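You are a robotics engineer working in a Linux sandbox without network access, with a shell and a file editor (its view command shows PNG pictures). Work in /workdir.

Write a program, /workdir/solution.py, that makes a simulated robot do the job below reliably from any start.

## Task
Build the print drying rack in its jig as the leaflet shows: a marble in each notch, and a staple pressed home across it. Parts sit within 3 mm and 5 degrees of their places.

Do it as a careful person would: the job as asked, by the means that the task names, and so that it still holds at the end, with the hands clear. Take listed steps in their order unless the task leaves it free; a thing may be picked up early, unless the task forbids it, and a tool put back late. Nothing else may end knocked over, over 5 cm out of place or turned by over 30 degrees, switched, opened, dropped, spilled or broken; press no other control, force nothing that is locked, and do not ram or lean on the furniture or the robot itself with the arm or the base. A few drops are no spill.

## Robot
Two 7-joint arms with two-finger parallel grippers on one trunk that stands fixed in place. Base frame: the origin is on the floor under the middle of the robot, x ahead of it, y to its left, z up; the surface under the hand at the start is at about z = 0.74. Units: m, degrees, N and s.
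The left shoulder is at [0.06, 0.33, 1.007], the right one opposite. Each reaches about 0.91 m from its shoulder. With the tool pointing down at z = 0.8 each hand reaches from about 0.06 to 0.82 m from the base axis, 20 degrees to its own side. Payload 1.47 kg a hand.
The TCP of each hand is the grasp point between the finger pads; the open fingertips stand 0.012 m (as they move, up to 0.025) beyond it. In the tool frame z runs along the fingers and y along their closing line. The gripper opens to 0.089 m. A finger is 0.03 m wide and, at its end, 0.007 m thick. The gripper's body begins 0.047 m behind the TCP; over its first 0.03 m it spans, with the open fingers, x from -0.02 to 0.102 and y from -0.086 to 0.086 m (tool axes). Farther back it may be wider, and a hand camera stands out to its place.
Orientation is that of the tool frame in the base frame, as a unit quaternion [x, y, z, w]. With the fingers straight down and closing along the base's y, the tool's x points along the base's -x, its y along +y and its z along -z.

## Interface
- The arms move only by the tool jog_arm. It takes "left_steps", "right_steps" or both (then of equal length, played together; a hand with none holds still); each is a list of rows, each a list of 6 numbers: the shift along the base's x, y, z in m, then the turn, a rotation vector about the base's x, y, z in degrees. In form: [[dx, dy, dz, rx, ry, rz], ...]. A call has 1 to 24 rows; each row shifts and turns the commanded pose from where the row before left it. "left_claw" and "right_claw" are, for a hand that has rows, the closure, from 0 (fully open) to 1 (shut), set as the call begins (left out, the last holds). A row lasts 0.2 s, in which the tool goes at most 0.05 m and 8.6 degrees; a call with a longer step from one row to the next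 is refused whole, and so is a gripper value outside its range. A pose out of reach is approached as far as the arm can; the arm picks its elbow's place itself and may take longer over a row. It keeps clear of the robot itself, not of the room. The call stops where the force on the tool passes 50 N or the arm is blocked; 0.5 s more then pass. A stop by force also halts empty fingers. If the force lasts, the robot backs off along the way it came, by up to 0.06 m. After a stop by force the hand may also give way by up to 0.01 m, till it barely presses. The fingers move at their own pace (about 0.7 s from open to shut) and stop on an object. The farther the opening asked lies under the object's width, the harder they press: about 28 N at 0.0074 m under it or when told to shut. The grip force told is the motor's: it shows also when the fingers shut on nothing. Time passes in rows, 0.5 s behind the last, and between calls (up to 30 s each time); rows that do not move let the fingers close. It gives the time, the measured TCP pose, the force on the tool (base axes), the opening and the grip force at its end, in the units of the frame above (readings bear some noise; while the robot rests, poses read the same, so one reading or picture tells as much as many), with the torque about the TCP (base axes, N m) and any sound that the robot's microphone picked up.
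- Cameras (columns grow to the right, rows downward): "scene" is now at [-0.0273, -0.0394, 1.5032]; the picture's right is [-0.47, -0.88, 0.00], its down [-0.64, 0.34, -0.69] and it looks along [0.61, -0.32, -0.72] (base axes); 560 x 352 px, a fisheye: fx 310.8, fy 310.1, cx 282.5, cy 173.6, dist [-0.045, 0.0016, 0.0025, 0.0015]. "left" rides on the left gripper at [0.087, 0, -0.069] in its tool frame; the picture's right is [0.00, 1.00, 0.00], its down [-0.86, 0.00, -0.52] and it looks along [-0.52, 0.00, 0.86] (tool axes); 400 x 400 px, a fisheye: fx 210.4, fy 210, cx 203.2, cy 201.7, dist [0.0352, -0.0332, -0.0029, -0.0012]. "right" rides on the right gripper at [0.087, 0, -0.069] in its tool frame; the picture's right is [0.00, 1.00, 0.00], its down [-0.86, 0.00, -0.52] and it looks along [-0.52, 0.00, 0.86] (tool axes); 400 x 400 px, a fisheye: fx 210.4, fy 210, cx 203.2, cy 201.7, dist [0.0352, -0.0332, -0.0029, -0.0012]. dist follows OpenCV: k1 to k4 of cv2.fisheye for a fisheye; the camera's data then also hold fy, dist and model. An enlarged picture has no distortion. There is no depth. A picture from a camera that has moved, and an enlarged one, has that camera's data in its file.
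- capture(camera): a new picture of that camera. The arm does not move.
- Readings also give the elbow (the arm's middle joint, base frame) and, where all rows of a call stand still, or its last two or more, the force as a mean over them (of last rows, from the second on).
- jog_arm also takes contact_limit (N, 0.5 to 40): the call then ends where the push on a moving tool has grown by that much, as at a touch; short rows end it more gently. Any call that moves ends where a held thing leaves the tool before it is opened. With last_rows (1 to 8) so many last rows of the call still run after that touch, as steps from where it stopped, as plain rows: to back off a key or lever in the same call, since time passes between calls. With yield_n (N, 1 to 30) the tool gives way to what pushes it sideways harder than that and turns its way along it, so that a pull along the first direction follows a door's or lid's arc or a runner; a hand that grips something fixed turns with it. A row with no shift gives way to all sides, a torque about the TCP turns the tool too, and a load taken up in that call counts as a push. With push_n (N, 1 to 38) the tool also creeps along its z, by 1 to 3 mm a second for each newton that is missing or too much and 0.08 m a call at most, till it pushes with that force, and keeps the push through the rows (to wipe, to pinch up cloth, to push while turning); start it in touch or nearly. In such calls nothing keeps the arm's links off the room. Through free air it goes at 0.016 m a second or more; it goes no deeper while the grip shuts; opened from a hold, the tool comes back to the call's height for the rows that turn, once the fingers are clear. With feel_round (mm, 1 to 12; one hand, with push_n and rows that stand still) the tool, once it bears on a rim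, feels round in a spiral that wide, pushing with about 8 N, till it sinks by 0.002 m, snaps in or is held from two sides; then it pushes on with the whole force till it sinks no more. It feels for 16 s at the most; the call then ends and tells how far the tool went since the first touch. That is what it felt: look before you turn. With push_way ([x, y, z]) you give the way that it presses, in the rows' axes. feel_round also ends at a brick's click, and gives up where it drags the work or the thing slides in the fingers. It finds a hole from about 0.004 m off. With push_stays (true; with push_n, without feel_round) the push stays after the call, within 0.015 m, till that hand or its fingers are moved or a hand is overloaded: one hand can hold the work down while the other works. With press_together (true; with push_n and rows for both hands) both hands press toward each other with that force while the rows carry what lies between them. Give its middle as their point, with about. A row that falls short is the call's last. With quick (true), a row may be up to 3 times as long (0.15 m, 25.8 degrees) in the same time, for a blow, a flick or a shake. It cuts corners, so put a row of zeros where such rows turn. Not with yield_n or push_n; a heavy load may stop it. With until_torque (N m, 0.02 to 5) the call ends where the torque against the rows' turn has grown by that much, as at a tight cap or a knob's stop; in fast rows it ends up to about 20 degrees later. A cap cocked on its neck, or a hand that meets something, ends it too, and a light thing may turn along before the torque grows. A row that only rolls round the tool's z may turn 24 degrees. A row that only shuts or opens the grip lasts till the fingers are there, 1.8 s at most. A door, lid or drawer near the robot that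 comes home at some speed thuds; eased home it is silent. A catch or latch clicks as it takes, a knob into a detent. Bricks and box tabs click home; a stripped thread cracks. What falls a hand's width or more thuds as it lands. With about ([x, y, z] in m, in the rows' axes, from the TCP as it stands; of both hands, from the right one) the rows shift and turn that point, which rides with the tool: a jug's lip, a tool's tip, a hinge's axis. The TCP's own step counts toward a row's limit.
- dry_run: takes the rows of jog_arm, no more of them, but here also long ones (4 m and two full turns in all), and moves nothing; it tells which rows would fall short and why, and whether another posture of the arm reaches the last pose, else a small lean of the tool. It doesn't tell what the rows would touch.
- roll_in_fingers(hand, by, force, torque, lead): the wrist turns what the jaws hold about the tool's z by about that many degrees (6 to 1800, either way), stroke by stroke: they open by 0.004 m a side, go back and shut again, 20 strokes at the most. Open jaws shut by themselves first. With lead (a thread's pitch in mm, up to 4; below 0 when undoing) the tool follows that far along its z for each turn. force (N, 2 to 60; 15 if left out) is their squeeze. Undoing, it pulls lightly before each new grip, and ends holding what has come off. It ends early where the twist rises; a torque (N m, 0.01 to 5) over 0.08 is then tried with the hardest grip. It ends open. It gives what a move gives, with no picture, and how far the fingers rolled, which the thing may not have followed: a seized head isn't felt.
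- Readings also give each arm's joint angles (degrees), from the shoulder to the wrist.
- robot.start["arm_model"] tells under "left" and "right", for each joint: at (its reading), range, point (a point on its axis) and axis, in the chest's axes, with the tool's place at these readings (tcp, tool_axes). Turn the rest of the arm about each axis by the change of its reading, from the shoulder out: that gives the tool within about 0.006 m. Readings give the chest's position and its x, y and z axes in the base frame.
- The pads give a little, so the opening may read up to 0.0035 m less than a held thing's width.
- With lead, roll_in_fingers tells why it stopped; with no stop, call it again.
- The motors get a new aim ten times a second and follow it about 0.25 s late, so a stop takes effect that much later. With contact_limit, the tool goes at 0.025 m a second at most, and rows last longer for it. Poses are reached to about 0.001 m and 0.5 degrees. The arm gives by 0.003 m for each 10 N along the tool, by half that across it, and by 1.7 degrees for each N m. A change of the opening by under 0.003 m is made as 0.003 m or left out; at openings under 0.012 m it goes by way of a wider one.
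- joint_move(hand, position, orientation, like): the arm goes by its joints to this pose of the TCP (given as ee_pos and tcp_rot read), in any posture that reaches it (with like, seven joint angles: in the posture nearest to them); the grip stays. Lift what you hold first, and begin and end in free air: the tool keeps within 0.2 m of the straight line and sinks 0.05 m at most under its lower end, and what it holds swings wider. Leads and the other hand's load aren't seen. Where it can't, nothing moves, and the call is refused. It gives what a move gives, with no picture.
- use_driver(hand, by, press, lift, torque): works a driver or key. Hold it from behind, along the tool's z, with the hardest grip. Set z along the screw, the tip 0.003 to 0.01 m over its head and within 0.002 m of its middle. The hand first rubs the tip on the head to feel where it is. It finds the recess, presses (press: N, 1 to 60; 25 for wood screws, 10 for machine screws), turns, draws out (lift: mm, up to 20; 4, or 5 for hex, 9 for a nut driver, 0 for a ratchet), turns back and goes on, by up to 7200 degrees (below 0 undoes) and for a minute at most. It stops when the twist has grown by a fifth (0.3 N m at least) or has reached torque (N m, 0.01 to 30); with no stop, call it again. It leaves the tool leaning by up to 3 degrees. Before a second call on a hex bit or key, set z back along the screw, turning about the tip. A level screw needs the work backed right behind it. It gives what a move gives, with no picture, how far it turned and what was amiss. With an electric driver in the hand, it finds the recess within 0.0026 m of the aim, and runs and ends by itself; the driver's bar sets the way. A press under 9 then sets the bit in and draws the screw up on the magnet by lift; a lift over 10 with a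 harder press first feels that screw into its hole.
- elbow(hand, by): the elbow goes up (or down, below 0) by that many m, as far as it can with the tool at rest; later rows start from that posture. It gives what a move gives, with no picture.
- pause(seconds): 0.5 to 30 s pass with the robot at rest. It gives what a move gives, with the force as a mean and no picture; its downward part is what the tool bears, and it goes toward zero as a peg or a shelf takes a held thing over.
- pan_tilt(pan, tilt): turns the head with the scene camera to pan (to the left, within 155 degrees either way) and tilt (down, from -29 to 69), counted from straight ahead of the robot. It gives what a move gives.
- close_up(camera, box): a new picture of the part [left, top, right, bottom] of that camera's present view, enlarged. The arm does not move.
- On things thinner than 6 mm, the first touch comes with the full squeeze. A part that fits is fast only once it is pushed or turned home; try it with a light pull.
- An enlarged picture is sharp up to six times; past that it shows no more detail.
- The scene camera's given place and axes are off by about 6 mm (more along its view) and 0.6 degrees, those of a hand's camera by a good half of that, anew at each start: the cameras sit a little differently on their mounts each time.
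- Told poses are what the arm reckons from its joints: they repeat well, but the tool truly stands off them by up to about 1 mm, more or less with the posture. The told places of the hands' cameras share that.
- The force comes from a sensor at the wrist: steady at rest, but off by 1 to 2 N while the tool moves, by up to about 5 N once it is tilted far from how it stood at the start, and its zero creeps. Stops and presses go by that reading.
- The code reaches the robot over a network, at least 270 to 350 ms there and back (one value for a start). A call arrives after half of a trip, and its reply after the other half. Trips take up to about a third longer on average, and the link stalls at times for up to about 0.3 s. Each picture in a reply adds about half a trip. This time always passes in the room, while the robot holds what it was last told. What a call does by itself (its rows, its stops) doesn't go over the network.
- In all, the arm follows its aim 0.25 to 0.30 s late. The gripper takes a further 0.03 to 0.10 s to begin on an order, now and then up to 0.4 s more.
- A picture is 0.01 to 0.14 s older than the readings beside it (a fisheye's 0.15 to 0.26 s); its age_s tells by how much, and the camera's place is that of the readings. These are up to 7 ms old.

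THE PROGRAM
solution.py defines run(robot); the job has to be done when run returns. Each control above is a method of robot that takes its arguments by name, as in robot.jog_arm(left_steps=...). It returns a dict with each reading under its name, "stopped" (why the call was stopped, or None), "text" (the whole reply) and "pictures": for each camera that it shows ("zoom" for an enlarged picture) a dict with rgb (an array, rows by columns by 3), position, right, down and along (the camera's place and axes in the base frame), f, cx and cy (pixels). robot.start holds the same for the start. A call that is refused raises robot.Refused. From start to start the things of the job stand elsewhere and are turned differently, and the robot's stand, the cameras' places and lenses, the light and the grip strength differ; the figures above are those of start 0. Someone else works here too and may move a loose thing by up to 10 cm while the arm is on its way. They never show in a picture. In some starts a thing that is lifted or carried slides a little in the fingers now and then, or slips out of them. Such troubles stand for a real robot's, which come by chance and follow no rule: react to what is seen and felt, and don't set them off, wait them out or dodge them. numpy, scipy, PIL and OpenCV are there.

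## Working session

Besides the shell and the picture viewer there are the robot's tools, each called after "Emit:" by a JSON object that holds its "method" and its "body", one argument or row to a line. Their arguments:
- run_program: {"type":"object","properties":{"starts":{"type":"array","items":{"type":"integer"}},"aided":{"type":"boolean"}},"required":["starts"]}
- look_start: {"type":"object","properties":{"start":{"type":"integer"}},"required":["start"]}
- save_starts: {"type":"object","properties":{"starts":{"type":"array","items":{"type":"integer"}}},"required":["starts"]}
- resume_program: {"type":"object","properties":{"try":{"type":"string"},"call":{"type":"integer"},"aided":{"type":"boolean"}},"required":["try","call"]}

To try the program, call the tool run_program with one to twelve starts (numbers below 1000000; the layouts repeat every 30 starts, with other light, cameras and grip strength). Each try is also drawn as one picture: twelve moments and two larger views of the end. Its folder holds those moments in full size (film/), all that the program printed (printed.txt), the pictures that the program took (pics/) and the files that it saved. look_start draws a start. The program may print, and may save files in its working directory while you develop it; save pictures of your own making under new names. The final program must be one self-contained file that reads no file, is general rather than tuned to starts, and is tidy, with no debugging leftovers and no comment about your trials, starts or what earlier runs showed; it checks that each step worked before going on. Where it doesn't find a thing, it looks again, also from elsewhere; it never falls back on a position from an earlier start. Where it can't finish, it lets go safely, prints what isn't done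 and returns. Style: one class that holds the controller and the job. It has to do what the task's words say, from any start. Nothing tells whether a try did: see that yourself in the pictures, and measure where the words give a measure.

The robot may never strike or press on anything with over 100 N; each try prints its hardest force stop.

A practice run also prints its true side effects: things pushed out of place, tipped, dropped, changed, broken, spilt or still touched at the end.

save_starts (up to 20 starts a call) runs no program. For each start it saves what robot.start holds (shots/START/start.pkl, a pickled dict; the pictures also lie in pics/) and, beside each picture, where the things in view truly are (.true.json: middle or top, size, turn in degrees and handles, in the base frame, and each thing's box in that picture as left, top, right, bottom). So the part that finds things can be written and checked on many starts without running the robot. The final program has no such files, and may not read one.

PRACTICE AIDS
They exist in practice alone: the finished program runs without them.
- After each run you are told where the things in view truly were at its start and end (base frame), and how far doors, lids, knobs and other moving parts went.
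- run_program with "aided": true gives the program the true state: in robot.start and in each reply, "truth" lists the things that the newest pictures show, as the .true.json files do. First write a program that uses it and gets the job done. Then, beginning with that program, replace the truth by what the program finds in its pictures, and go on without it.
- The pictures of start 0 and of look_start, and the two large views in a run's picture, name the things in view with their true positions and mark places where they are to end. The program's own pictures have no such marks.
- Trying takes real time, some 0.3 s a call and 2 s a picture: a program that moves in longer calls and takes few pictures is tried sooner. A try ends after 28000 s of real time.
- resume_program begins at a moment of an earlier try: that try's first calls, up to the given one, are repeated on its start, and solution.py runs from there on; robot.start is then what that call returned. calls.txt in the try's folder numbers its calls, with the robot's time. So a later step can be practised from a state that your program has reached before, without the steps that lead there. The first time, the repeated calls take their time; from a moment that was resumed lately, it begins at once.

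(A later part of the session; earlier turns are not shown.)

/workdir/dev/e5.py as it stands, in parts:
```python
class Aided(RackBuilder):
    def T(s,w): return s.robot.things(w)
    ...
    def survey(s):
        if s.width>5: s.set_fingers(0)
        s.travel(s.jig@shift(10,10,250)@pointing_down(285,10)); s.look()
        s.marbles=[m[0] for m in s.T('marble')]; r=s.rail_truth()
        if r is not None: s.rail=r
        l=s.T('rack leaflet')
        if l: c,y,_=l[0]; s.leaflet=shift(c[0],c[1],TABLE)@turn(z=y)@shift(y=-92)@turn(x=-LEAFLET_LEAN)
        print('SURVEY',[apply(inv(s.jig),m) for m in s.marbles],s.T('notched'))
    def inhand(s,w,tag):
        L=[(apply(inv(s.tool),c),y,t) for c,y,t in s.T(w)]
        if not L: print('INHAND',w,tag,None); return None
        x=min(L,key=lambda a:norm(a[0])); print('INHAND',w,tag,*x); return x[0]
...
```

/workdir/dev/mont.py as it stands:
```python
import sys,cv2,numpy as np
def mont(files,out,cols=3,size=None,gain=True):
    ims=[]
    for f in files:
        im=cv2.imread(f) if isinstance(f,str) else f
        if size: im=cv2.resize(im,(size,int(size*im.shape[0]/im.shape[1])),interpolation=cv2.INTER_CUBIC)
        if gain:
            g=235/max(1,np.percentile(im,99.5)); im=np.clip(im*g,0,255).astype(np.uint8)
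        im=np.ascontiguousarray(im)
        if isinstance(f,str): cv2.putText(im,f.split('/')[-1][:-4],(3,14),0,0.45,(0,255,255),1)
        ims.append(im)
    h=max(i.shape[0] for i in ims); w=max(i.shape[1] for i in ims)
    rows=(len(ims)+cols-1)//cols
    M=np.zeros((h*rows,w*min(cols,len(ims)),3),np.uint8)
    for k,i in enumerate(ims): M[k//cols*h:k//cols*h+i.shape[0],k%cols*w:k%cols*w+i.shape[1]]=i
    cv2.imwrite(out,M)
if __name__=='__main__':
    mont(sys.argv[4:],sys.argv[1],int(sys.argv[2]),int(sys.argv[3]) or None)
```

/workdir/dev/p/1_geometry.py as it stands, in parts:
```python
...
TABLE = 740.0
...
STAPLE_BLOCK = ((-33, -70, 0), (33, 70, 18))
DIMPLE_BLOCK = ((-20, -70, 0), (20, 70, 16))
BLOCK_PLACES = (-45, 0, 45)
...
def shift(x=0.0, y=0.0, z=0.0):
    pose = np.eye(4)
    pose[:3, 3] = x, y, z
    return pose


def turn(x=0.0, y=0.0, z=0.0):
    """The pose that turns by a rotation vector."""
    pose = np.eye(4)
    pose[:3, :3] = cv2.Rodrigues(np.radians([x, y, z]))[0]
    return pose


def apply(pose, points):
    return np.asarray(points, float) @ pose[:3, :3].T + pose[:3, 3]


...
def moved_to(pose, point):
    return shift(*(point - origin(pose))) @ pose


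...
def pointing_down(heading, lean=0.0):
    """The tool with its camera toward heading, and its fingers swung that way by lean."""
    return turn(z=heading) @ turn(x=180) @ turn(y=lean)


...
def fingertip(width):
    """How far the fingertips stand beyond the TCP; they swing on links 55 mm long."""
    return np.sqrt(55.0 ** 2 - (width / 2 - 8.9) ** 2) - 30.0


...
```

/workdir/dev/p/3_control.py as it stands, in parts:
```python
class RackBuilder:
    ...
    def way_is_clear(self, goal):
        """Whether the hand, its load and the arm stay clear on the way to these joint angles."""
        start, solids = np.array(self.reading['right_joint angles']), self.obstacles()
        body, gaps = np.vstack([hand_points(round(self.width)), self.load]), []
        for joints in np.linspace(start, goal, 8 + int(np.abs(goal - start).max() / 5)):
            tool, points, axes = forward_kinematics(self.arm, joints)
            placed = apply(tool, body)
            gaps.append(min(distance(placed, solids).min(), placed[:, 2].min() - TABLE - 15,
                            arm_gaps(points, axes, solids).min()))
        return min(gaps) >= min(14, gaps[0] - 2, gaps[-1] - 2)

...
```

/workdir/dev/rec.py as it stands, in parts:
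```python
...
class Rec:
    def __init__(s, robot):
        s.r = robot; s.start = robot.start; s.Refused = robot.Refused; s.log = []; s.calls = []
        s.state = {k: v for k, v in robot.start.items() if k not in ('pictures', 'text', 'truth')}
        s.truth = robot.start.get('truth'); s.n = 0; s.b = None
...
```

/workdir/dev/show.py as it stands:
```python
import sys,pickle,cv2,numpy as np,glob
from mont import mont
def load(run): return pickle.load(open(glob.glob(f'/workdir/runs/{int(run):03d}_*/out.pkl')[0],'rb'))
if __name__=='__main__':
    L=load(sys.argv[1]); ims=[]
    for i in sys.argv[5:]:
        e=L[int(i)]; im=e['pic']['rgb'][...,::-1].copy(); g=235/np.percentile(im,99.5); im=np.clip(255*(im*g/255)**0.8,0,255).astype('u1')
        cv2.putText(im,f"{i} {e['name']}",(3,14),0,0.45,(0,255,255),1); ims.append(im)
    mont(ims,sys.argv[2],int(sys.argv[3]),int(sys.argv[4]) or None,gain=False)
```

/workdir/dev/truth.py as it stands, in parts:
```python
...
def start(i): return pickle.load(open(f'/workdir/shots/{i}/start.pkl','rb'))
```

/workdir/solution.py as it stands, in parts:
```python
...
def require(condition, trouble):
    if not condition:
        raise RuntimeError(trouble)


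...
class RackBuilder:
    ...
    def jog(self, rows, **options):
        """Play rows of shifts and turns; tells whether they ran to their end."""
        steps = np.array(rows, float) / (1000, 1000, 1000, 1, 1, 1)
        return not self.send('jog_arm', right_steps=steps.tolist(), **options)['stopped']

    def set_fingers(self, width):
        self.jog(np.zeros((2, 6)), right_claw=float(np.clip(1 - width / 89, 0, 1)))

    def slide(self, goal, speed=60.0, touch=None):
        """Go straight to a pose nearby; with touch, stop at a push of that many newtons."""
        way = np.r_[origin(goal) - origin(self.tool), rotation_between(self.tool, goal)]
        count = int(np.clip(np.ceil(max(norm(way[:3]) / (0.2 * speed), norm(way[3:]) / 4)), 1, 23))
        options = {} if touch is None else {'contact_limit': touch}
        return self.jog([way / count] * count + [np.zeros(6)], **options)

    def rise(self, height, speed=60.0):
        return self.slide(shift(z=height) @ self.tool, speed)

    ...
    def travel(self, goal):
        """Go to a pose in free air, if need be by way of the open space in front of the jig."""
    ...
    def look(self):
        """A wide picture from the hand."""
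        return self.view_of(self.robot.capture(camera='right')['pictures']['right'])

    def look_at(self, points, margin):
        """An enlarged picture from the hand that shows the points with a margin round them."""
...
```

```bash
cd /workdir && cat runs/009_start32/log.txt | head -5 | cut -c1-250; grep -A1 "line" runs/009_start32/log.txt | tail -12 | cut -c1-150; grep -n "^#13[0-9] \|^#14[0-9] " runs/009_start31/log.txt | cut -c1-100 | sed -n 6,16p
sed -i 's/DIMPLE_BLOCK = ((-20, -70, 0), (20, 70, 16))/DIMPLE_BLOCK = ((-20, -70, 0), (20, 70, 14))/' dev/p/1_geometry.py
cat > dev/e6.py <<'EOF'

def setup(s,x,y):
    s.jig=shift(x,y,TABLE)@turn(z=-90); s.staple_block=s.jig@shift(-200,-40); s.dimple_block=s.jig@shift(190,-40)
def build(s):
    setup(s,585,-255); s.survey()
    c,yaw,t=min(s.T('staple'),key=lambda a:a[0][2]); print(c,yaw,t)
    s.look_at(c,90)
    for h in (0,90,270):
        s.travel(moved_to(s.jig@pointing_down(h),c+(0,0,90))@shift(-50)); s.look_at(c,45)
    g=shift(c[0],c[1],TABLE+fingertip(14))@pointing_down(yaw+180)
    s.set_fingers(14); s.travel(shift(z=50)@g); s.look_at(c,35); s.slide(shift(z=4)@g); s.slide(shift(z=-2)@g,5,touch=3); s.look_at(c,35)
    s.set_fingers(0); s.look_at(c,35); s.inhand('staple','grip'); s.rise(40,20); s.look_at(apply(s.tool,(0,0,24)),35); s.inhand('staple','lift')
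Aided.build=build
EOF
python3 - <<'EOF'
s=open('/workdir/dev/rec.py').read()
s=s.replace("s.r = robot; s.start = robot.start;","""s.r = robot; s.start = dict(robot.start)
        if 'dist' not in s.start.get('pictures', {}).get('right', {}) or 'right_ee_pos' not in s.start:
            s.start.update(robot.jog_arm(right_steps=[[0] * 6])); s.start['pictures'] = robot.capture(camera='right')['pictures']
        pass;""").replace("for k, v in robot.start.items()","for k, v in s.start.items()")
open('/workdir/dev/rec.py','w').write(s)
EOF
cat dev/p/1_*.py dev/p/2_*.py dev/p/3_*.py dev/e5.py dev/e6.py dev/rec.py > solution.py
```

```text
#1 t2.7  [ 391.8 -246.6 1067. ] F [0.1 0.  0. ] w 88.8 0.1 
#2 t5.0 survey>set_fingers [ 391.8 -246.6 1067. ] F [-0.1  0.4 -0.2] w 0.0 22.8 
#3 t12.9 survey>travel>swing [ 604.7 -175.1  990.3] F [ 0.   0.2 -0.2] w 0.0 22.8 
Traceback (most recent call last):
  File "solution.py", line 626, in run
--
  File "solution.py", line 580, in build
    s.survey()
--
  File "solution.py", line 483, in survey
    s.travel(s.jig@shift(10,10,250)@pointing_down(285,10)); s.look()
--
  File "solution.py", line 437, in travel
    require(reached is not None, 'the arm has no clear way')
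--
  File "solution.py", line 52, in require
    raise RuntimeError(trouble)
181:#135 t248.0 staple_step>slide [ 582.8 -330.4  800.7] F [-0.3  0.4  0.7] w 0.0 20.7 
182:#136 t249.3 staple_step [ 582.8 -330.4  799.4] F [-0.7  0.4  2.5] w 0.0 20.3 
183:#137 t250.5 staple_step [ 582.9 -330.4  799.3] F [-2.3  0.7  7.3] w 0.0 21.0 
184:#138 t251.8 staple_step [ 582.9 -330.4  799.2] F [-3.9  1.1 11.6] w 0.0 21.1 
185:#139 t253.1 staple_step [ 582.9 -330.4  799.2] F [-3.8  1.1 14.8] w 0.0 20.7 
186:#140 t254.3 staple_step [ 582.9 -330.3  799.2] F [-4.   0.2 18. ] w 0.0 21.2 
187:#141 t255.6 staple_step [ 582.8 -330.3  799.2] F [-3.8  0.3 21.1] w 0.0 21.4 
188:#142 t256.9 staple_step [ 582.8 -330.3  799.2] F [-3.5  0.3 24.1] w 0.0 21.0 
189:#143 t258.1 staple_step [ 582.7 -330.3  799.2] F [-3.   0.1 27.3] w 0.0 21.5 
190:#144 t259.4 staple_step [ 582.7 -330.3  799.2] F [-2.6 -0.1 30.3] w 0.0 20.2 
191:#145 t260.7 staple_step [ 582.7 -330.3  799.2] F [-2.3 -0.1 33.5] w 0.0 20.6 
```

Emit:
{"method": "resume_program", "body": {
  "try": "009_start31",
  "call": 211,
  "aided": true
}}

```text
start 31: the program ran to its end; ended at 412 s after 21 calls; force stops 0; side effects: none; picture: runs/010_start31/film.png
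truly, at the start (base frame, m): notched rail middle [0.442, -0.258, 0.753], turned -114.0 degrees; blue marble middle [0.485, -0.497, 0.75], turned 150.0 degrees; blue marble middle [0.567, -0.483, 0.75], turned -164.0 degrees; blue marble middle [0.629, -0.496, 0.75], turned -125.0 degrees; wire staple middle [0.5, -0.055, 0.757], turned -90.0 degrees; wire staple middle [0.545, -0.055, 0.757], turned -90.0 degrees; white sample box right front ear middle [0.478, 0.137, 0.741], turned to -0.0 degrees (shut 90.0, open 0.0); blue bundle middle [0.565, 0.055, 0.748], turned 0.0 degrees; white sample box right side middle [0.565, 0.137, 0.741], turned to 0.0 degrees (shut 90.0, open 0.0); white sample box inner wall middle [0.418, 0.29, 0.741], turned to -0.0 degrees (shut 90.0, open 0.0); white sample box wall top middle [0.447, 0.29, 0.741], turned to -0.0 degrees (shut 90.0, open 0.0); white sample box front wall middle [0.477, 0.29, 0.741], turned to -0.0 degrees (shut 90.0, open 0.0); white sample box right back ear middle [0.653, 0.137, 0.741], turned to 0.0 degrees (shut 90.0, open 0.0); white sample box middle [0.565, 0.29, 0.741], turned -90.0 degrees
truly, at the end (base frame, m): notched rail middle [0.586, -0.254, 0.762], turned -90.0 degrees; blue marble middle [0.583, -0.328, 0.763], turned -22.0 degrees; blue marble middle [0.584, -0.252, 0.763], turned 16.0 degrees; blue marble middle [0.584, -0.176, 0.763], turned 55.0 degrees; wire staple middle [0.515, -0.303, 0.742], turned 66.0 degrees; wire staple middle [0.583, -0.254, 0.768], turned -90.0 degrees; drying rack leaflet middle [0.792, -0.29, 0.873], turned -80.0 degrees; white sample box inner wall middle [0.418, 0.29, 0.741], turned to -0.0 degrees (shut 90.0, open 0.0); white sample box wall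 top middle [0.447, 0.29, 0.741], turned to -0.0 degrees (shut 90.0, open 0.0); white sample box front wall middle [0.477, 0.29, 0.741], turned to -0.0 degrees (shut 90.0, open 0.0); white sample box right front ear middle [0.478, 0.137, 0.741], turned to -0.0 degrees (shut 90.0, open 0.0); blue bundle middle [0.565, 0.055, 0.748], turned 0.0 degrees; white sample box middle [0.565, 0.29, 0.741], turned -90.0 degrees; white sample box left front ear middle [0.478, 0.443, 0.741], turned to -0.0 degrees (shut 90.0, open 0.0); white sample box right side middle [0.565, 0.137, 0.741], turned to 0.0 degrees (shut 90.0, open 0.0); white sample box left side middle [0.565, 0.443, 0.741], turned to 0.0 degrees (shut 90.0, open 0.0)
truly, parts that move: white sample box right front ear turns from 90 (shut) to 0 (open) degrees: -0 at the start, -0 to -0 on the way, -0 at the end; white sample box right side turns from 90 (shut) to 0 (open) degrees: 0 at the start, 0 to 0 on the way, 0 at the end; white sample box inner wall turns from 90 (shut) to 0 (open) degrees: -0 at the start, -0 to -0 on the way, -0 at the end; white sample box wall top turns from 90 (shut) to 0 (open) degrees: -0 at the start, -0 to -0 on the way, -0 at the end; white sample box front wall turns from 90 (shut) to 0 (open) degrees: -0 at the start, -0 to -0 on the way, -0 at the end; white sample box right back ear turns from 90 (shut) to 0 (open) degrees: 0 at the start, 0 to 0 on the way, 0 at the end; white sample box left front ear turns from 90 (shut) to 0 (open) degrees: -0 at the start, -0 to -0 on the way, -0 at the end; white sample box left side turns from 90 (shut) to 0 (open) degrees: 0 at the start, 0 to 0 on the way, 0 at the end
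```

```bash
cd /workdir && tail -16 runs/010_start31/log.txt | cut -c1-130; cd dev; python3 show.py 10 a.png 5 360 0 1 2 3 4 5 6 7 8
```

```text
#6 t392.2 travel>swing [ 466.2 -302.8  831.8] F [-0.2 -0.3  0.1] w 0.0 21.9 
#7 pic3 look_at
#8 t397.2 travel>swing [ 566.2 -302.8  832. ] F [-0.6  0.1 -0.1] w 0.0 22.3 
#9 pic4 look_at
#10 t399.2 set_fingers [ 566.2 -302.8  832. ] F [-0.5  0.2 -0.2] w 13.9 0.1 
#11 t401.7 travel>swing [ 515.6 -302.8  814.9] F [-0.4 -0.1 -0.3] w 13.9 0.0 
#12 pic5 look_at
#13 t404.0 slide [ 516.  -303.8  768.8] F [-0.3  0.1  0. ] w 13.9 0.1 
#14 t405.6 slide [ 516.  -302.9  768.5] F [ 0.1 -0.2  0.8] w 13.9 0.0 STOP stopped in row 4 (right hand): the force on the tool ch
#15 pic6 look_at
#16 t407.6 set_fingers [ 516.1 -303.   768.5] F [-0.2 -0.4 -0.4] w 0.0 22.4 
#17 pic7 look_at
INHAND staple grip [ 0.3  0.9 26.5] 66.0 90
#18 t411.1 rise>slide [ 516.6 -302.6  807.9] F [-0.1  0.1 -0.2] w 0.0 23.0 
#19 pic8 look_at
INHAND staple lift [ 0.7  1.1 65.9] 66.0 90
```

View /workdir/dev/a.png

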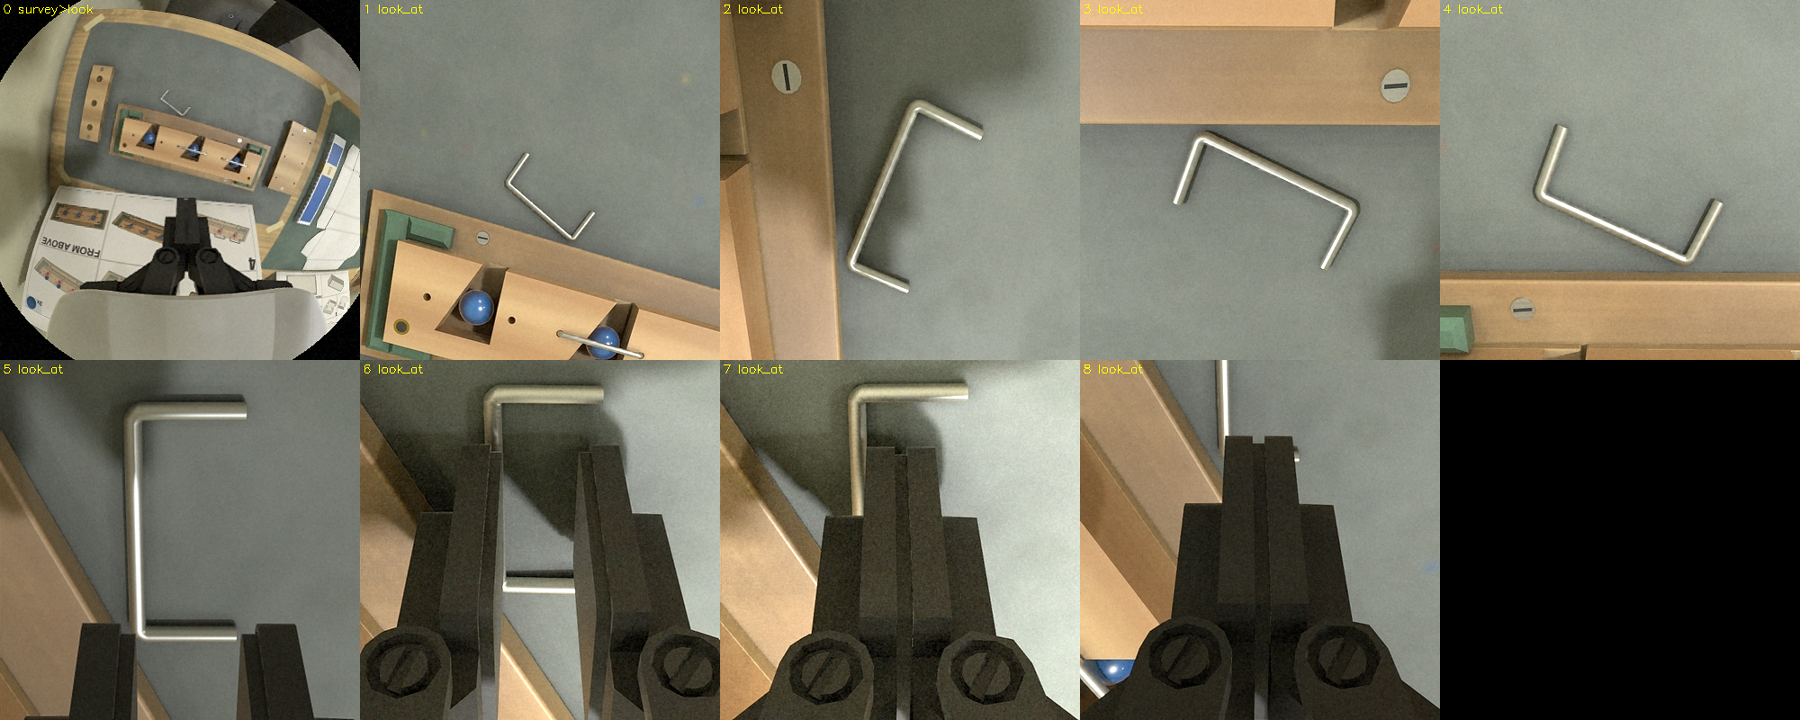

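```bash
cd /workdir && cat > dev/e6.py <<'EOF'

def setup(s,x,y):
    s.jig=shift(x,y,TABLE)@turn(z=-90); s.staple_block=s.jig@shift(-200,-40); s.dimple_block=s.jig@shift(190,-40)
def build(s):
    setup(s,585,-255); s.look()
    c,yaw,t=min(s.T('staple'),key=lambda a:a[0][2]); print(c,yaw,t)
    g=shift(c[0],c[1],TABLE+fingertip(10))@pointing_down(yaw+180)@shift(2,-9)
    s.set_fingers(9); s.travel(shift(z=30)@g); s.slide(shift(z=5)@g,20,touch=3); s.slide(shift(z=-2)@g,5,touch=3); s.look_at(c,35)
    s.set_fingers(0); s.look_at(c,35); s.inhand('staple','grip'); s.rise(40,20); s.look_at(apply(s.tool,(0,0,24)),35); s.inhand('staple','lift')
    g=s.dimple_block@shift(0,-60,14+fingertip(3))@pointing_down(0)@shift(2)
    s.travel(shift(z=25)@g); s.look_at(apply(s.tool,(0,0,34)),45); s.slide(shift(z=-2)@g,10,touch=3); s.look_at(apply(s.tool,(0,0,24)),35); s.inhand('staple','down')
    s.set_fingers(14); s.look_at(apply(s.tool,(0,0,24)),35); s.rise(50,20); s.look_at(apply(g,(0,0,24)),40)
    c,yaw,t=min(s.T('staple'),key=lambda a:a[0][2]); print(apply(inv(s.dimple_block),c),yaw,t)
    g=moved_to(s.jig@pointing_down(270,t),c)@shift(z=-9-fingertip(51)+7.5)
    s.set_fingers(62); s.travel(g@shift(z=-45)); s.look_at(c,40); s.slide(g,20,touch=3); s.look_at(c,35); s.set_fingers(35); s.inhand('staple','grip'); s.rise(40,20);s.look_at(apply(s.tool,(0,0,24)),35); s.inhand('staple','lift')
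Aided.build=build
EOF
cat dev/p/1_*.py dev/p/2_*.py dev/p/3_*.py dev/e5.py dev/e6.py dev/rec.py > solution.py
```

```text
(no output)
```

Emit:
{"method": "resume_program", "body": {
  "try": "009_start31",
  "call": 211,
  "aided": true
}}

```text
start 31: the program ran to its end; ended at 413 s after 22 calls; force stops 0; side effects: none; picture: runs/011_start31/film.png
truly, at the start (base frame, m): notched rail middle [0.442, -0.258, 0.753], turned -114.0 degrees; blue marble middle [0.485, -0.497, 0.75], turned 150.0 degrees; blue marble middle [0.567, -0.483, 0.75], turned -164.0 degrees; blue marble middle [0.629, -0.496, 0.75], turned -125.0 degrees; wire staple middle [0.5, -0.055, 0.757], turned -90.0 degrees; wire staple middle [0.545, -0.055, 0.757], turned -90.0 degrees; white sample box right front ear middle [0.478, 0.137, 0.741], turned to -0.0 degrees (shut 90.0, open 0.0); blue bundle middle [0.565, 0.055, 0.748], turned 0.0 degrees; white sample box right side middle [0.565, 0.137, 0.741], turned to 0.0 degrees (shut 90.0, open 0.0); white sample box inner wall middle [0.418, 0.29, 0.741], turned to -0.0 degrees (shut 90.0, open 0.0); white sample box wall top middle [0.447, 0.29, 0.741], turned to -0.0 degrees (shut 90.0, open 0.0); white sample box front wall middle [0.477, 0.29, 0.741], turned to -0.0 degrees (shut 90.0, open 0.0); white sample box right back ear middle [0.653, 0.137, 0.741], turned to 0.0 degrees (shut 90.0, open 0.0); white sample box middle [0.565, 0.29, 0.741], turned -90.0 degrees
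truly, at the end (base frame, m): notched rail middle [0.586, -0.254, 0.762], turned -90.0 degrees; blue marble middle [0.583, -0.328, 0.763], turned -22.0 degrees; blue marble middle [0.584, -0.252, 0.763], turned 16.0 degrees; blue marble middle [0.584, -0.176, 0.763], turned 55.0 degrees; wire staple middle [0.516, -0.303, 0.742], turned 66.0 degrees; wire staple middle [0.583, -0.254, 0.768], turned -90.0 degrees; wire staple middle [0.583, -0.178, 0.768], turned -90.0 degrees; drying rack leaflet middle [0.792, -0.29, 0.873], turned -80.0 degrees; blue bundle middle [0.565, 0.055, 0.748], turned 0.0 degrees; white sample box inner wall middle [0.418, 0.29, 0.741], turned to -0.0 degrees (shut 90.0, open 0.0); white sample box wall top middle [0.447, 0.29, 0.741], turned to -0.0 degrees (shut 90.0, open 0.0); white sample box front wall middle [0.477, 0.29, 0.741], turned to -0.0 degrees (shut 90.0, open 0.0); white sample box right front ear middle [0.478, 0.137, 0.741], turned to -0.0 degrees (shut 90.0, open 0.0); white sample box middle [0.565, 0.29, 0.741], turned -90.0 degrees; white sample box left front ear middle [0.478, 0.443, 0.741], turned to -0.0 degrees (shut 90.0, open 0.0); white sample box right side middle [0.565, 0.137, 0.741], turned to 0.0 degrees (shut 90.0, open 0.0)
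truly, parts that move: white sample box right front ear turns from 90 (shut) to 0 (open) degrees: -0 at the start, -0 to -0 on the way, -0 at the end; white sample box right side turns from 90 (shut) to 0 (open) degrees: 0 at the start, 0 to 0 on the way, 0 at the end; white sample box inner wall turns from 90 (shut) to 0 (open) degrees: -0 at the start, -0 to -0 on the way, -0 at the end; white sample box wall top turns from 90 (shut) to 0 (open) degrees: -0 at the start, -0 to -0 on the way, -0 at the end; white sample box front wall turns from 90 (shut) to 0 (open) degrees: -0 at the start, -0 to -0 on the way, -0 at the end; white sample box right back ear turns from 90 (shut) to 0 (open) degrees: 0 at the start, 0 to 0 on the way, 0 at the end; white sample box left front ear turns from 90 (shut) to 0 (open) degrees: -0 at the start, -0 to -0 on the way, -0 at the end; white sample box left side turns from 90 (shut) to 0 (open) degrees: 0 at the start, 0 to 0 on the way, 0 at the end
```

```bash
cd /workdir && grep -v " pic" runs/011_start31/log.txt | cut -c1-110; cd dev; python3 show.py 11 a.png 6 300 1 2 3 4 5 6 7 8 9 10
```

```text
[ 516. -303.  742.] 66.0 90
#2 t386.0 set_fingers [ 594.8 -265.2  989.7] F [-0.4 -0.1  0.1] w 10.1 0.1 
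#3 t388.4 travel>swing [ 523.3 -308.9  794.3] F [-0.4  0.1 -0.1] w 10.1 0.0 
#4 t390.9 slide [ 523.3 -308.9  774.2] F [-0.6 -0.2  0.7] w 10.1 0.1 STOP stopped in row 8 (right hand): the f
#5 t392.5 slide [ 523.6 -309.   774.2] F [-0.6 -0.3  0.3] w 10.1 0.0 STOP stopped in row 3 (right hand): the f
#7 t394.4 set_fingers [ 523.6 -309.   774.2] F [-0.3 -0.4  0. ] w 0.0 23.0 
INHAND staple grip [-2.4  9.5 32.2] 66.0 90
#9 t398.0 rise>slide [ 523.7 -308.7  813.6] F [-0.3 -0.2 -0.3] w 0.0 22.5 
INHAND staple lift [-2.   9.6 71.6] 66.0 90
#11 t400.4 travel>swing [ 485.3 -442.5  802.2] F [-1.1  8.7 -0.5] w 0.0 23.1 
#13 t402.3 slide [ 485.2 -443.3  801.9] F [-0.7  0.1 -0.2] w 0.0 21.9 STOP stopped in row 3 (right hand): the 
INHAND staple down [-141.5  -31.1   57. ] 66.0 90
#15 t404.2 set_fingers [ 485.4 -442.9  802.1] F [-0.4  0.   0. ] w 13.9 0.0 
#17 t408.4 rise>slide [ 485.4 -442.9  851.7] F [-0.4 -0.1 -0.1] w 13.9 0.1 
[-142.  -29.    2.] 66.0 90
#19 t410.5 set_fingers [ 485.3 -442.9  851.5] F [-0.3  0.  -0.3] w 61.7 0.1 
#20 t412.4 travel>swing [ 504.6 -224.   834.7] F [-0.4  0.1 -0.3] w 61.7 0.1 
Traceback (most recent call last):
  File "solution.py", line 645, in run
    r.b = globals().get('Aided', RackBuilder)(r); r.b.build()
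                                                  ~~~~~~~~~^^
  File "solution.py", line 601, in build
    s.set_fingers(62); s.travel(g@shift(z=-45)); s.look_at(c,40); s.slide(g,20,touch=3); s.look_at(c,35); s.se
                       ~~~~~~~~^^^^^^^^^^^^^^^^
  File "solution.py", line 437, in travel
    require(reached is not None, 'the arm has no clear way')
    ~~~~~~~^^^^^^^^^^^^^^^^^^^^^^^^^^^^^^^^^^^^^^^^^^^^^^^^^
  File "solution.py", line 52, in require
    raise RuntimeError(trouble)
RuntimeError: the arm has no clear way
Traceback (most recent call last):
  File "/workdir/dev/show.py", line 7, in <module>
    e=L[int(i)]; im=e['pic']['rgb'][...,::-1].copy(); g=235/np.percentile(im,99.5); im=np.clip(255*(im*g/255)**0.8,0,255).astype('u1')
      ~^^^^^^^^
IndexError: list index out of range
```

View /workdir/dev/a.png

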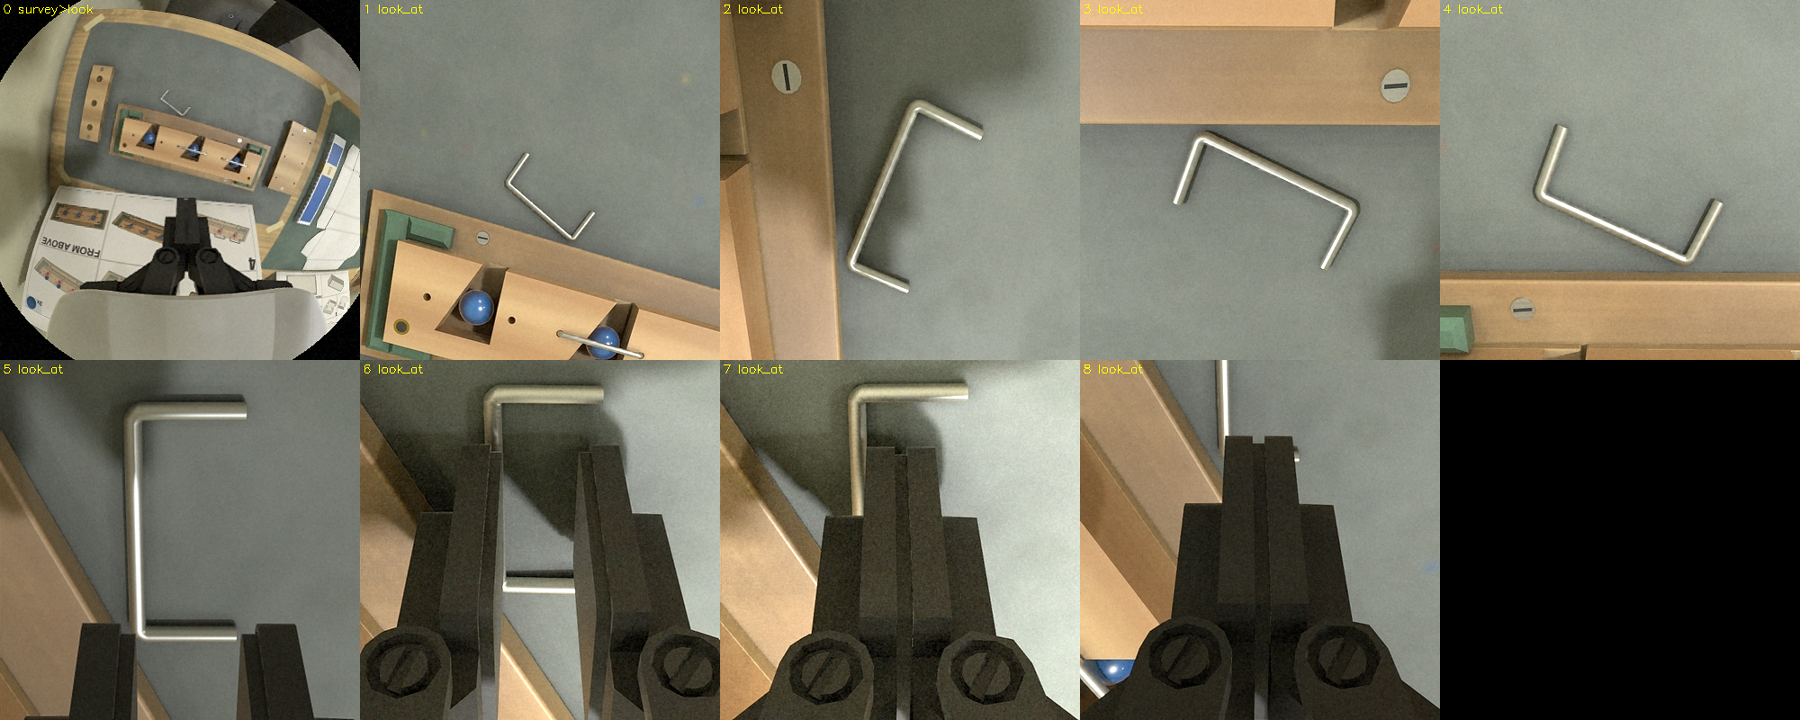

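```bash
cd /workdir && sed -i 's/        return min(gaps) >= min(14, gaps\[0\] - 2, gaps\[-1\] - 2)/        return gaps[-1] > 3 and min(gaps) >= min(14, gaps[0] - 2, gaps[-1] - 2)/' dev/p/3_control.py && cat > dev/e6.py <<'EOF'

def setup(s,x,y):
    s.jig=shift(x,y,TABLE)@turn(z=-90); s.staple_block=s.jig@shift(-200,-40); s.dimple_block=s.jig@shift(190,-40)
def pinch(s,g,c):
    s.set_fingers(12); s.travel(shift(z=40)@g); s.slide(shift(z=5)@g,20,touch=3); s.slide(shift(z=-2)@g,5,touch=3); s.look_at(c,35)
    s.set_fingers(0); s.inhand('staple','grip'); s.rise(40,20); s.look_at(apply(s.tool,(0,0,24)),40); s.inhand('staple','lift'); require(s.width>1,'none')
def build(s):
    setup(s,585,-255); s.look()
    c,yaw,t=min(s.T('staple'),key=lambda a:a[0][2]); print(c,yaw,t)
    g=shift(c[0],c[1],TABLE+fingertip(10))@pointing_down(yaw+180)@shift(24,11)@turn(z=90)
    pinch(s,g,c); g=shift(-50)@g; s.slide(shift(z=3)@g,30); s.set_fingers(14); s.rise(40); s.look()
    c,yaw,t=min(s.T('staple'),key=lambda a:a[0][2]); print(c,yaw,t)
    pinch(s,shift(c[0],c[1],TABLE+fingertip(10))@pointing_down(yaw+180)@shift(0,-9)@turn(z=180),c)
    g=s.dimple_block@shift(0,-60,14+fingertip(3))@pointing_down(180)
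    s.travel(shift(z=25)@g); s.look_at(apply(s.tool,(0,0,34)),45); s.slide(shift(z=-2)@g,10,touch=3); s.look_at(apply(s.tool,(0,0,24)),35); s.inhand('staple','down')
    s.set_fingers(14); s.look_at(apply(s.tool,(0,0,24)),35); s.rise(50,20); s.look_at(apply(g,(0,0,24)),40)
    c,yaw,t=min(s.T('staple'),key=lambda a:a[0][2]); print(apply(inv(s.dimple_block),c),yaw,t)
    g=moved_to(s.jig@pointing_down(270,t),c)@shift(z=-9-fingertip(51)+7.5)
    s.set_fingers(62); s.travel(g@shift(z=-45)); s.look_at(c,40); s.slide(g,20,touch=3); s.look_at(c,35); s.set_fingers(35); s.inhand('staple','grip'); s.rise(40,20);s.look_at(apply(s.tool,(0,0,24)),35); s.inhand('staple','lift')
Aided.build=build
EOF
cat dev/p/1_*.py dev/p/2_*.py dev/p/3_*.py dev/e5.py dev/e6.py dev/rec.py > solution.py
cat > dev/show.py <<'EOF'
import sys,pickle,cv2,numpy as np,glob,os
from mont import mont
def rundir(run):
    run=str(run); return glob.glob(f'/workdir/runs/{int(run.split("/")[0]):03d}_start'+(run.split('/')[1] if '/' in run else '*'))[0]
def load(run): return pickle.load(open(rundir(run)+'/out.pkl','rb'))
def bright(rgb):
    im=rgb[...,::-1].copy(); g=235/np.percentile(im,99.5); return np.clip(255*(np.clip(im*g,0,None)/255)**0.8,0,255).astype('u1')
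if __name__=='__main__':
    if os.path.exists(sys.argv[2]): os.remove(sys.argv[2])
    L=load(sys.argv[1]); ims=[]
    for i in (sys.argv[5:] or range(len(L))):
        if int(i)>=len(L): continue
        e=L[int(i)]; im=bright(e['pic']['rgb'])
        cv2.putText(im,f"{i} {e['name'][-40:]}",(3,14),0,0.45,(0,255,255),1); ims.append(im)
    mont(ims,sys.argv[2],int(sys.argv[3]),int(sys.argv[4]) or None,gain=False)
EOF
```

```text
(no output)
```

Emit:
{"method": "resume_program", "body": {
  "try": "009_start31",
  "call": 211,
  "aided": true
}}

```text
start 31: the program ran to its end; ended at 402 s after 11 calls; force stops 1, the hardest at 50 N; side effects: none; picture: runs/012_start31/film.png
truly, at the start (base frame, m): notched rail middle [0.442, -0.258, 0.753], turned -114.0 degrees; blue marble middle [0.485, -0.497, 0.75], turned 150.0 degrees; blue marble middle [0.567, -0.483, 0.75], turned -164.0 degrees; blue marble middle [0.629, -0.496, 0.75], turned -125.0 degrees; wire staple middle [0.5, -0.055, 0.757], turned -90.0 degrees; wire staple middle [0.545, -0.055, 0.757], turned -90.0 degrees; white sample box right front ear middle [0.478, 0.137, 0.741], turned to -0.0 degrees (shut 90.0, open 0.0); blue bundle middle [0.565, 0.055, 0.748], turned 0.0 degrees; white sample box right side middle [0.565, 0.137, 0.741], turned to 0.0 degrees (shut 90.0, open 0.0); white sample box inner wall middle [0.418, 0.29, 0.741], turned to -0.0 degrees (shut 90.0, open 0.0); white sample box wall top middle [0.447, 0.29, 0.741], turned to -0.0 degrees (shut 90.0, open 0.0); white sample box front wall middle [0.477, 0.29, 0.741], turned to -0.0 degrees (shut 90.0, open 0.0); white sample box right back ear middle [0.653, 0.137, 0.741], turned to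 0.0 degrees (shut 90.0, open 0.0); white sample box middle [0.565, 0.29, 0.741], turned -90.0 degrees
truly, at the end (base frame, m): notched rail middle [0.586, -0.254, 0.762], turned -90.0 degrees; blue marble middle [0.584, -0.252, 0.763], turned 16.0 degrees; blue marble middle [0.584, -0.176, 0.763], turned 55.0 degrees; wire staple middle [0.516, -0.303, 0.742], turned 66.0 degrees; wire staple middle [0.583, -0.254, 0.768], turned -90.0 degrees; wire staple middle [0.583, -0.178, 0.768], turned -90.0 degrees; drying rack leaflet middle [0.792, -0.29, 0.873], turned -80.0 degrees; white sample box inner wall middle [0.418, 0.29, 0.741], turned to -0.0 degrees (shut 90.0, open 0.0); white sample box wall top middle [0.447, 0.29, 0.741], turned to -0.0 degrees (shut 90.0, open 0.0); white sample box front wall middle [0.477, 0.29, 0.741], turned to -0.0 degrees (shut 90.0, open 0.0); white sample box right front ear middle [0.478, 0.137, 0.741], turned to -0.0 degrees (shut 90.0, open 0.0); white sample box middle [0.565, 0.29, 0.741], turned -90.0 degrees; white sample box left front ear middle [0.478, 0.443, 0.741], turned to -0.0 degrees (shut 90.0, open 0.0); blue bundle middle [0.565, 0.055, 0.748], turned 0.0 degrees; white sample box right side middle [0.565, 0.137, 0.741], turned to 0.0 degrees (shut 90.0, open 0.0); white sample box left side middle [0.565, 0.443, 0.741], turned to 0.0 degrees (shut 90.0, open 0.0)
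truly, parts that move: white sample box right front ear turns from 90 (shut) to 0 (open) degrees: -0 at the start, -0 to -0 on the way, -0 at the end; white sample box right side turns from 90 (shut) to 0 (open) degrees: 0 at the start, 0 to 0 on the way, 0 at the end; white sample box inner wall turns from 90 (shut) to 0 (open) degrees: -0 at the start, -0 to -0 on the way, -0 at the end; white sample box wall top turns from 90 (shut) to 0 (open) degrees: -0 at the start, -0 to -0 on the way, -0 at the end; white sample box front wall turns from 90 (shut) to 0 (open) degrees: -0 at the start, -0 to -0 on the way, -0 at the end; white sample box right back ear turns from 90 (shut) to 0 (open) degrees: 0 at the start, 0 to 0 on the way, 0 at the end; white sample box left front ear turns from 90 (shut) to 0 (open) degrees: -0 at the start, -0 to -0 on the way, -0 at the end; white sample box left side turns from 90 (shut) to 0 (open) degrees: 0 at the start, 0 to 0 on the way, 0 at the end
```

```bash
cd /workdir && grep -v " pic" runs/012_start31/log.txt | cut -c1-90; cd dev; python3 show.py 12 a.png 6 300 1 2 4 5 6 7 8 9 10 11 12
```

```text
[ 516. -303.  742.] 66.0 90
#2 t386.0 set_fingers [ 594.9 -265.2  989.7] F [-0.4 -0.1  0. ] w 12.0 0.1 
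#3 t393.6 travel>swing [ 496.4 -321.   804.6] F [-0.4 -0.1  0.1] w 12.0 0.0 
#4 t396.5 slide [ 496.4 -319.1  769.2] F [-0.4 -0.2 -0.1] w 12.0 0.1 
#5 t398.8 slide [ 496.6 -320.4  765.2] F [-0.3 -0.1 -0.1] w 12.0 0.0 STOP stopped in row 7
#7 t400.5 set_fingers [ 497.4 -320.8  767.1] F [-0.5 -0.8  4.4] w 0.0 22.2 STOP stopped in
INHAND staple grip [-9.6 23.8 25.1] 66.0 90
#8 t401.8 rise>slide [ 496.9 -319.8  774.5] F [-0.2 -0.1 -0.1] w 0.0 22.3 STOP stopped in 
INHAND staple lift [-10.6  23.1  32.5] 66.0 90
Traceback (most recent call last):
  File "solution.py", line 649, in run
    r.b = globals().get('Aided', RackBuilder)(r); r.b.build()
                                                  ~~~~~~~~~^^
  File "solution.py", line 597, in build
    pinch(s,g,c); g=shift(-50)@g; s.slide(shift(z=3)@g,30); s.set_fingers(14); s.rise(40);
    ~~~~~^^^^^^^
  File "solution.py", line 592, in pinch
    s.set_fingers(0); s.inhand('staple','grip'); s.rise(40,20); s.look_at(apply(s.tool,(0,
                                                                                          
  File "solution.py", line 52, in require
    raise RuntimeError(trouble)
RuntimeError: none
```

View /workdir/dev/a.png

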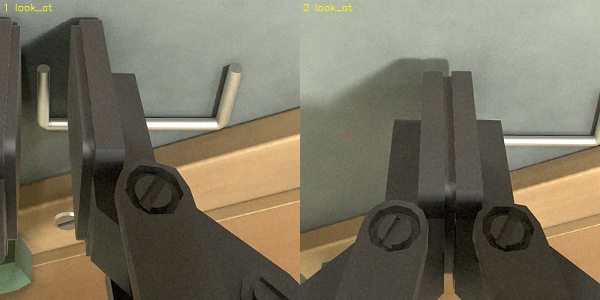

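```bash
cd /workdir && cat > dev/e6.py <<'EOF'

def setup(s,x,y):
    s.jig=shift(x,y,TABLE)@turn(z=-90); s.staple_block=s.jig@shift(-200,-40); s.dimple_block=s.jig@shift(190,-40)
def pinch(s,g,c,w0,w1,pre):
    g=moved_to(g,np.r_[g[:2,3],TABLE+fingertip(w0)])
    s.set_fingers(w0); s.travel(shift(z=40)@g); s.slide(shift(z=5)@g,20,touch=3); s.slide(shift(z=-2)@g,5,touch=3); s.jog([(0,0,-pre,0,0,0),np.zeros(6)]); s.look_at(c,35)
    s.set_fingers(w1); s.inhand('staple','grip'); s.jog([(0,0,1,0,0,0)]*8); s.rise(30,20); s.look_at(apply(s.tool,(0,0,24)),40); s.inhand('staple','lift'); return g
def low(s):
    s.look(); c,yaw,t=min(s.T('staple'),key=lambda a:a[0][2]); print(c,yaw,t); return c,shift(*c)@pointing_down(yaw+180),t
def build(s):
    setup(s,585,-255); c,S,t=low(s)
    g=pinch(s,S@shift(0,12)@turn(z=90),c,56,40,2); g=shift(-50)@g; s.slide(shift(z=3)@g,30); s.set_fingers(58); s.rise(40)
    c,S,t=low(s); pinch(s,S@shift(0,-9)@turn(z=180),c,12,1,4); require(s.width>1.2,'none')
    g=s.dimple_block@shift(0,-60,14+fingertip(3))@pointing_down(180)
    s.travel(shift(z=25)@g); s.look_at(apply(s.tool,(0,0,34)),45); s.slide(shift(z=-2)@g,10,touch=3); s.look_at(apply(s.tool,(0,0,24)),35); s.inhand('staple','down')
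    s.set_fingers(14); s.look_at(apply(s.tool,(0,0,24)),35); s.rise(50,20); s.look_at(apply(g,(0,0,24)),40)
    c,S,t=low(s); print(apply(inv(s.dimple_block),c))
    g=moved_to(s.jig@pointing_down(270,t),c)@shift(z=-9-fingertip(51)+7.5)
    s.set_fingers(62); s.travel(g@shift(z=-45)); s.look_at(c,40); s.slide(g,20,touch=3); s.look_at(c,35); s.set_fingers(35); s.inhand('staple','grip'); s.rise(40,20);s.look_at(apply(s.tool,(0,0,24)),35); s.inhand('staple','lift')
Aided.build=build
EOF
cat dev/p/1_*.py dev/p/2_*.py dev/p/3_*.py dev/e5.py dev/e6.py dev/rec.py > solution.py
```

```text
(no output)
```

Emit:
{"method": "resume_program", "body": {
  "try": "009_start31",
  "call": 211,
  "aided": true
}}

```text
start 31: the program ran to its end; ended at 433 s after 27 calls; force stops 1, the hardest at 60 N; side effects: none; picture: runs/013_start31/film.png
truly, at the start (base frame, m): notched rail middle [0.442, -0.258, 0.753], turned -114.0 degrees; blue marble middle [0.485, -0.497, 0.75], turned 150.0 degrees; blue marble middle [0.567, -0.483, 0.75], turned -164.0 degrees; blue marble middle [0.629, -0.496, 0.75], turned -125.0 degrees; wire staple middle [0.5, -0.055, 0.757], turned -90.0 degrees; wire staple middle [0.545, -0.055, 0.757], turned -90.0 degrees; white sample box right front ear middle [0.478, 0.137, 0.741], turned to -0.0 degrees (shut 90.0, open 0.0); blue bundle middle [0.565, 0.055, 0.748], turned 0.0 degrees; white sample box right side middle [0.565, 0.137, 0.741], turned to 0.0 degrees (shut 90.0, open 0.0); white sample box inner wall middle [0.418, 0.29, 0.741], turned to -0.0 degrees (shut 90.0, open 0.0); white sample box wall top middle [0.447, 0.29, 0.741], turned to -0.0 degrees (shut 90.0, open 0.0); white sample box front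 wall middle [0.477, 0.29, 0.741], turned to -0.0 degrees (shut 90.0, open 0.0); white sample box right back ear middle [0.653, 0.137, 0.741], turned to 0.0 degrees (shut 90.0, open 0.0); white sample box middle [0.565, 0.29, 0.741], turned -90.0 degrees
truly, at the end (base frame, m): notched rail middle [0.586, -0.254, 0.762], turned -90.0 degrees; blue marble middle [0.583, -0.328, 0.763], turned -22.0 degrees; blue marble middle [0.584, -0.252, 0.763], turned 16.0 degrees; blue marble middle [0.584, -0.176, 0.763], turned 55.0 degrees; wire staple middle [0.489, -0.313, 0.742], turned 66.0 degrees; wire staple middle [0.583, -0.254, 0.768], turned -90.0 degrees; wire staple middle [0.583, -0.178, 0.768], turned -90.0 degrees; drying rack leaflet middle [0.792, -0.29, 0.873], turned -80.0 degrees; white sample box inner wall middle [0.418, 0.29, 0.741], turned to -0.0 degrees (shut 90.0, open 0.0); white sample box wall top middle [0.447, 0.29, 0.741], turned to -0.0 degrees (shut 90.0, open 0.0); white sample box front wall middle [0.477, 0.29, 0.741], turned to -0.0 degrees (shut 90.0, open 0.0); white sample box right front ear middle [0.478, 0.137, 0.741], turned to -0.0 degrees (shut 90.0, open 0.0); white sample box middle [0.565, 0.29, 0.741], turned -90.0 degrees; white sample box left front ear middle [0.478, 0.443, 0.741], turned to -0.0 degrees (shut 90.0, open 0.0); blue bundle middle [0.565, 0.055, 0.748], turned 0.0 degrees; white sample box right side middle [0.565, 0.137, 0.741], turned to 0.0 degrees (shut 90.0, open 0.0)
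truly, parts that move: white sample box right front ear turns from 90 (shut) to 0 (open) degrees: -0 at the start, -0 to -0 on the way, -0 at the end; white sample box right side turns from 90 (shut) to 0 (open) degrees: 0 at the start, 0 to 0 on the way, 0 at the end; white sample box inner wall turns from 90 (shut) to 0 (open) degrees: -0 at the start, -0 to -0 on the way, -0 at the end; white sample box wall top turns from 90 (shut) to 0 (open) degrees: -0 at the start, -0 to -0 on the way, -0 at the end; white sample box front wall turns from 90 (shut) to 0 (open) degrees: -0 at the start, -0 to -0 on the way, -0 at the end; white sample box right back ear turns from 90 (shut) to 0 (open) degrees: 0 at the start, 0 to 0 on the way, 0 at the end; white sample box left front ear turns from 90 (shut) to 0 (open) degrees: -0 at the start, -0 to -0 on the way, -0 at the end; white sample box left side turns from 90 (shut) to 0 (open) degrees: 0 at the start, 0 to 0 on the way, 0 at the end
```

```bash
cd /workdir && grep -v " pic" runs/013_start31/log.txt | cut -c1-90 | head -52; cd dev; python3 show.py 13 a.png 6 300 1 2 4 5 6 7 8 9 11 12 13
```

```text
[ 516. -303.  742.] 66.0 90
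#2 t386.4 set_fingers [ 594.9 -265.2  989.7] F [-0.4 -0.2  0. ] w 55.9 0.1 
#3 t394.0 travel>swing [ 504.7 -298.4  801.3] F [-0.4  0.  -0.1] w 55.9 0.0 
#4 t396.8 slide [ 504.9 -298.   766.5] F [-0.6 -0.4 -0.3] w 55.9 0.1 
#5 t399.0 slide [ 504.8 -298.   761.9] F [-0.2  0.   0.1] w 55.9 0.0 STOP stopped in row 7
#6 t400.3  [ 504.8 -297.8  761.7] F [-1.9  0.2  4.6] w 56.4 0.9 
#8 t402.3 set_fingers [ 505.9 -297.9  763. ] F [-2.2 -0.2  7.4] w 51.1 27.7 
INHAND staple grip [-11.3  -0.6  21. ] 66.0 90
#9 t404.7  [ 505.1 -298.2  768.2] F [-0.3 -0.1 -0.4] w 50.9 27.2 
#10 t407.4 rise>slide [ 505.  -298.1  798.3] F [-0.3 -0.2 -0.4] w 50.9 27.5 
INHAND staple lift [-11.1  -0.4  21.3] 66.0 90
#12 t411.1 slide [ 455.  -298.2  764.2] F [-0.3 -0.1 -0.3] w 50.9 27.2 
#13 t412.5 set_fingers [ 455.2 -298.3  764.3] F [-0.4  0.  -0.1] w 58.1 0.0 
#14 t414.4 rise>slide [ 455.6 -298.4  804.2] F [-0.4  0.1 -0.1] w 58.1 0.0 
[ 466. -303.  742.] 66.0 90
#16 t416.6 set_fingers [ 455.6 -298.5  804. ] F [-0.4  0.1 -0.1] w 12.5 0.0 
#17 t419.1 travel>swing [ 474.2 -306.1  804.9] F [-0.6  0.1 -0.1] w 12.5 0.1 
#18 t422.0 slide [ 474.5 -307.9  769.5] F [-0.3  0.1 -0.2] w 12.5 0.1 
#19 t424.2 slide [ 474.5 -306.9  765.1] F [-0.6 -0.2 -0.1] w 12.5 0.0 STOP stopped in row 
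#20 t425.5  [ 475. -307.  765.] F [-4.   0.1 10.4] w 12.7 0.6 
#22 t427.2 set_fingers [ 477.6 -307.   768.2] F [ 1.8 -0.4  3. ] w 0.0 21.7 STOP stopped i
INHAND staple grip [-0.8  0.8 17.2] 66.0 176
#23 t429.6  [ 475.7 -306.9  773.3] F [-0.5  0.  -0.5] w 0.0 22.3 
#24 t432.3 rise>slide [ 476.  -306.8  803.8] F [-0.4 -0.1 -0.6] w 0.0 22.3 
INHAND staple lift [-0.5 14.5 61.8] 66.0 90
Traceback (most recent call last):
  File "solution.py", line 649, in run
    r.b = globals().get('Aided', RackBuilder)(r); r.b.build()
                                                  ~~~~~~~~~^^
  File "solution.py", line 599, in build
    c,S,t=low(s); pinch(s,S@shift(0,-9)@turn(z=180),c,12,1,4); require(s.width>1.2,'none')
                                                               ~~~~~~~^^^^^^^^^^^^^^^^^^^^
  File "solution.py", line 52, in require
    raise RuntimeError(trouble)
RuntimeError: none
```

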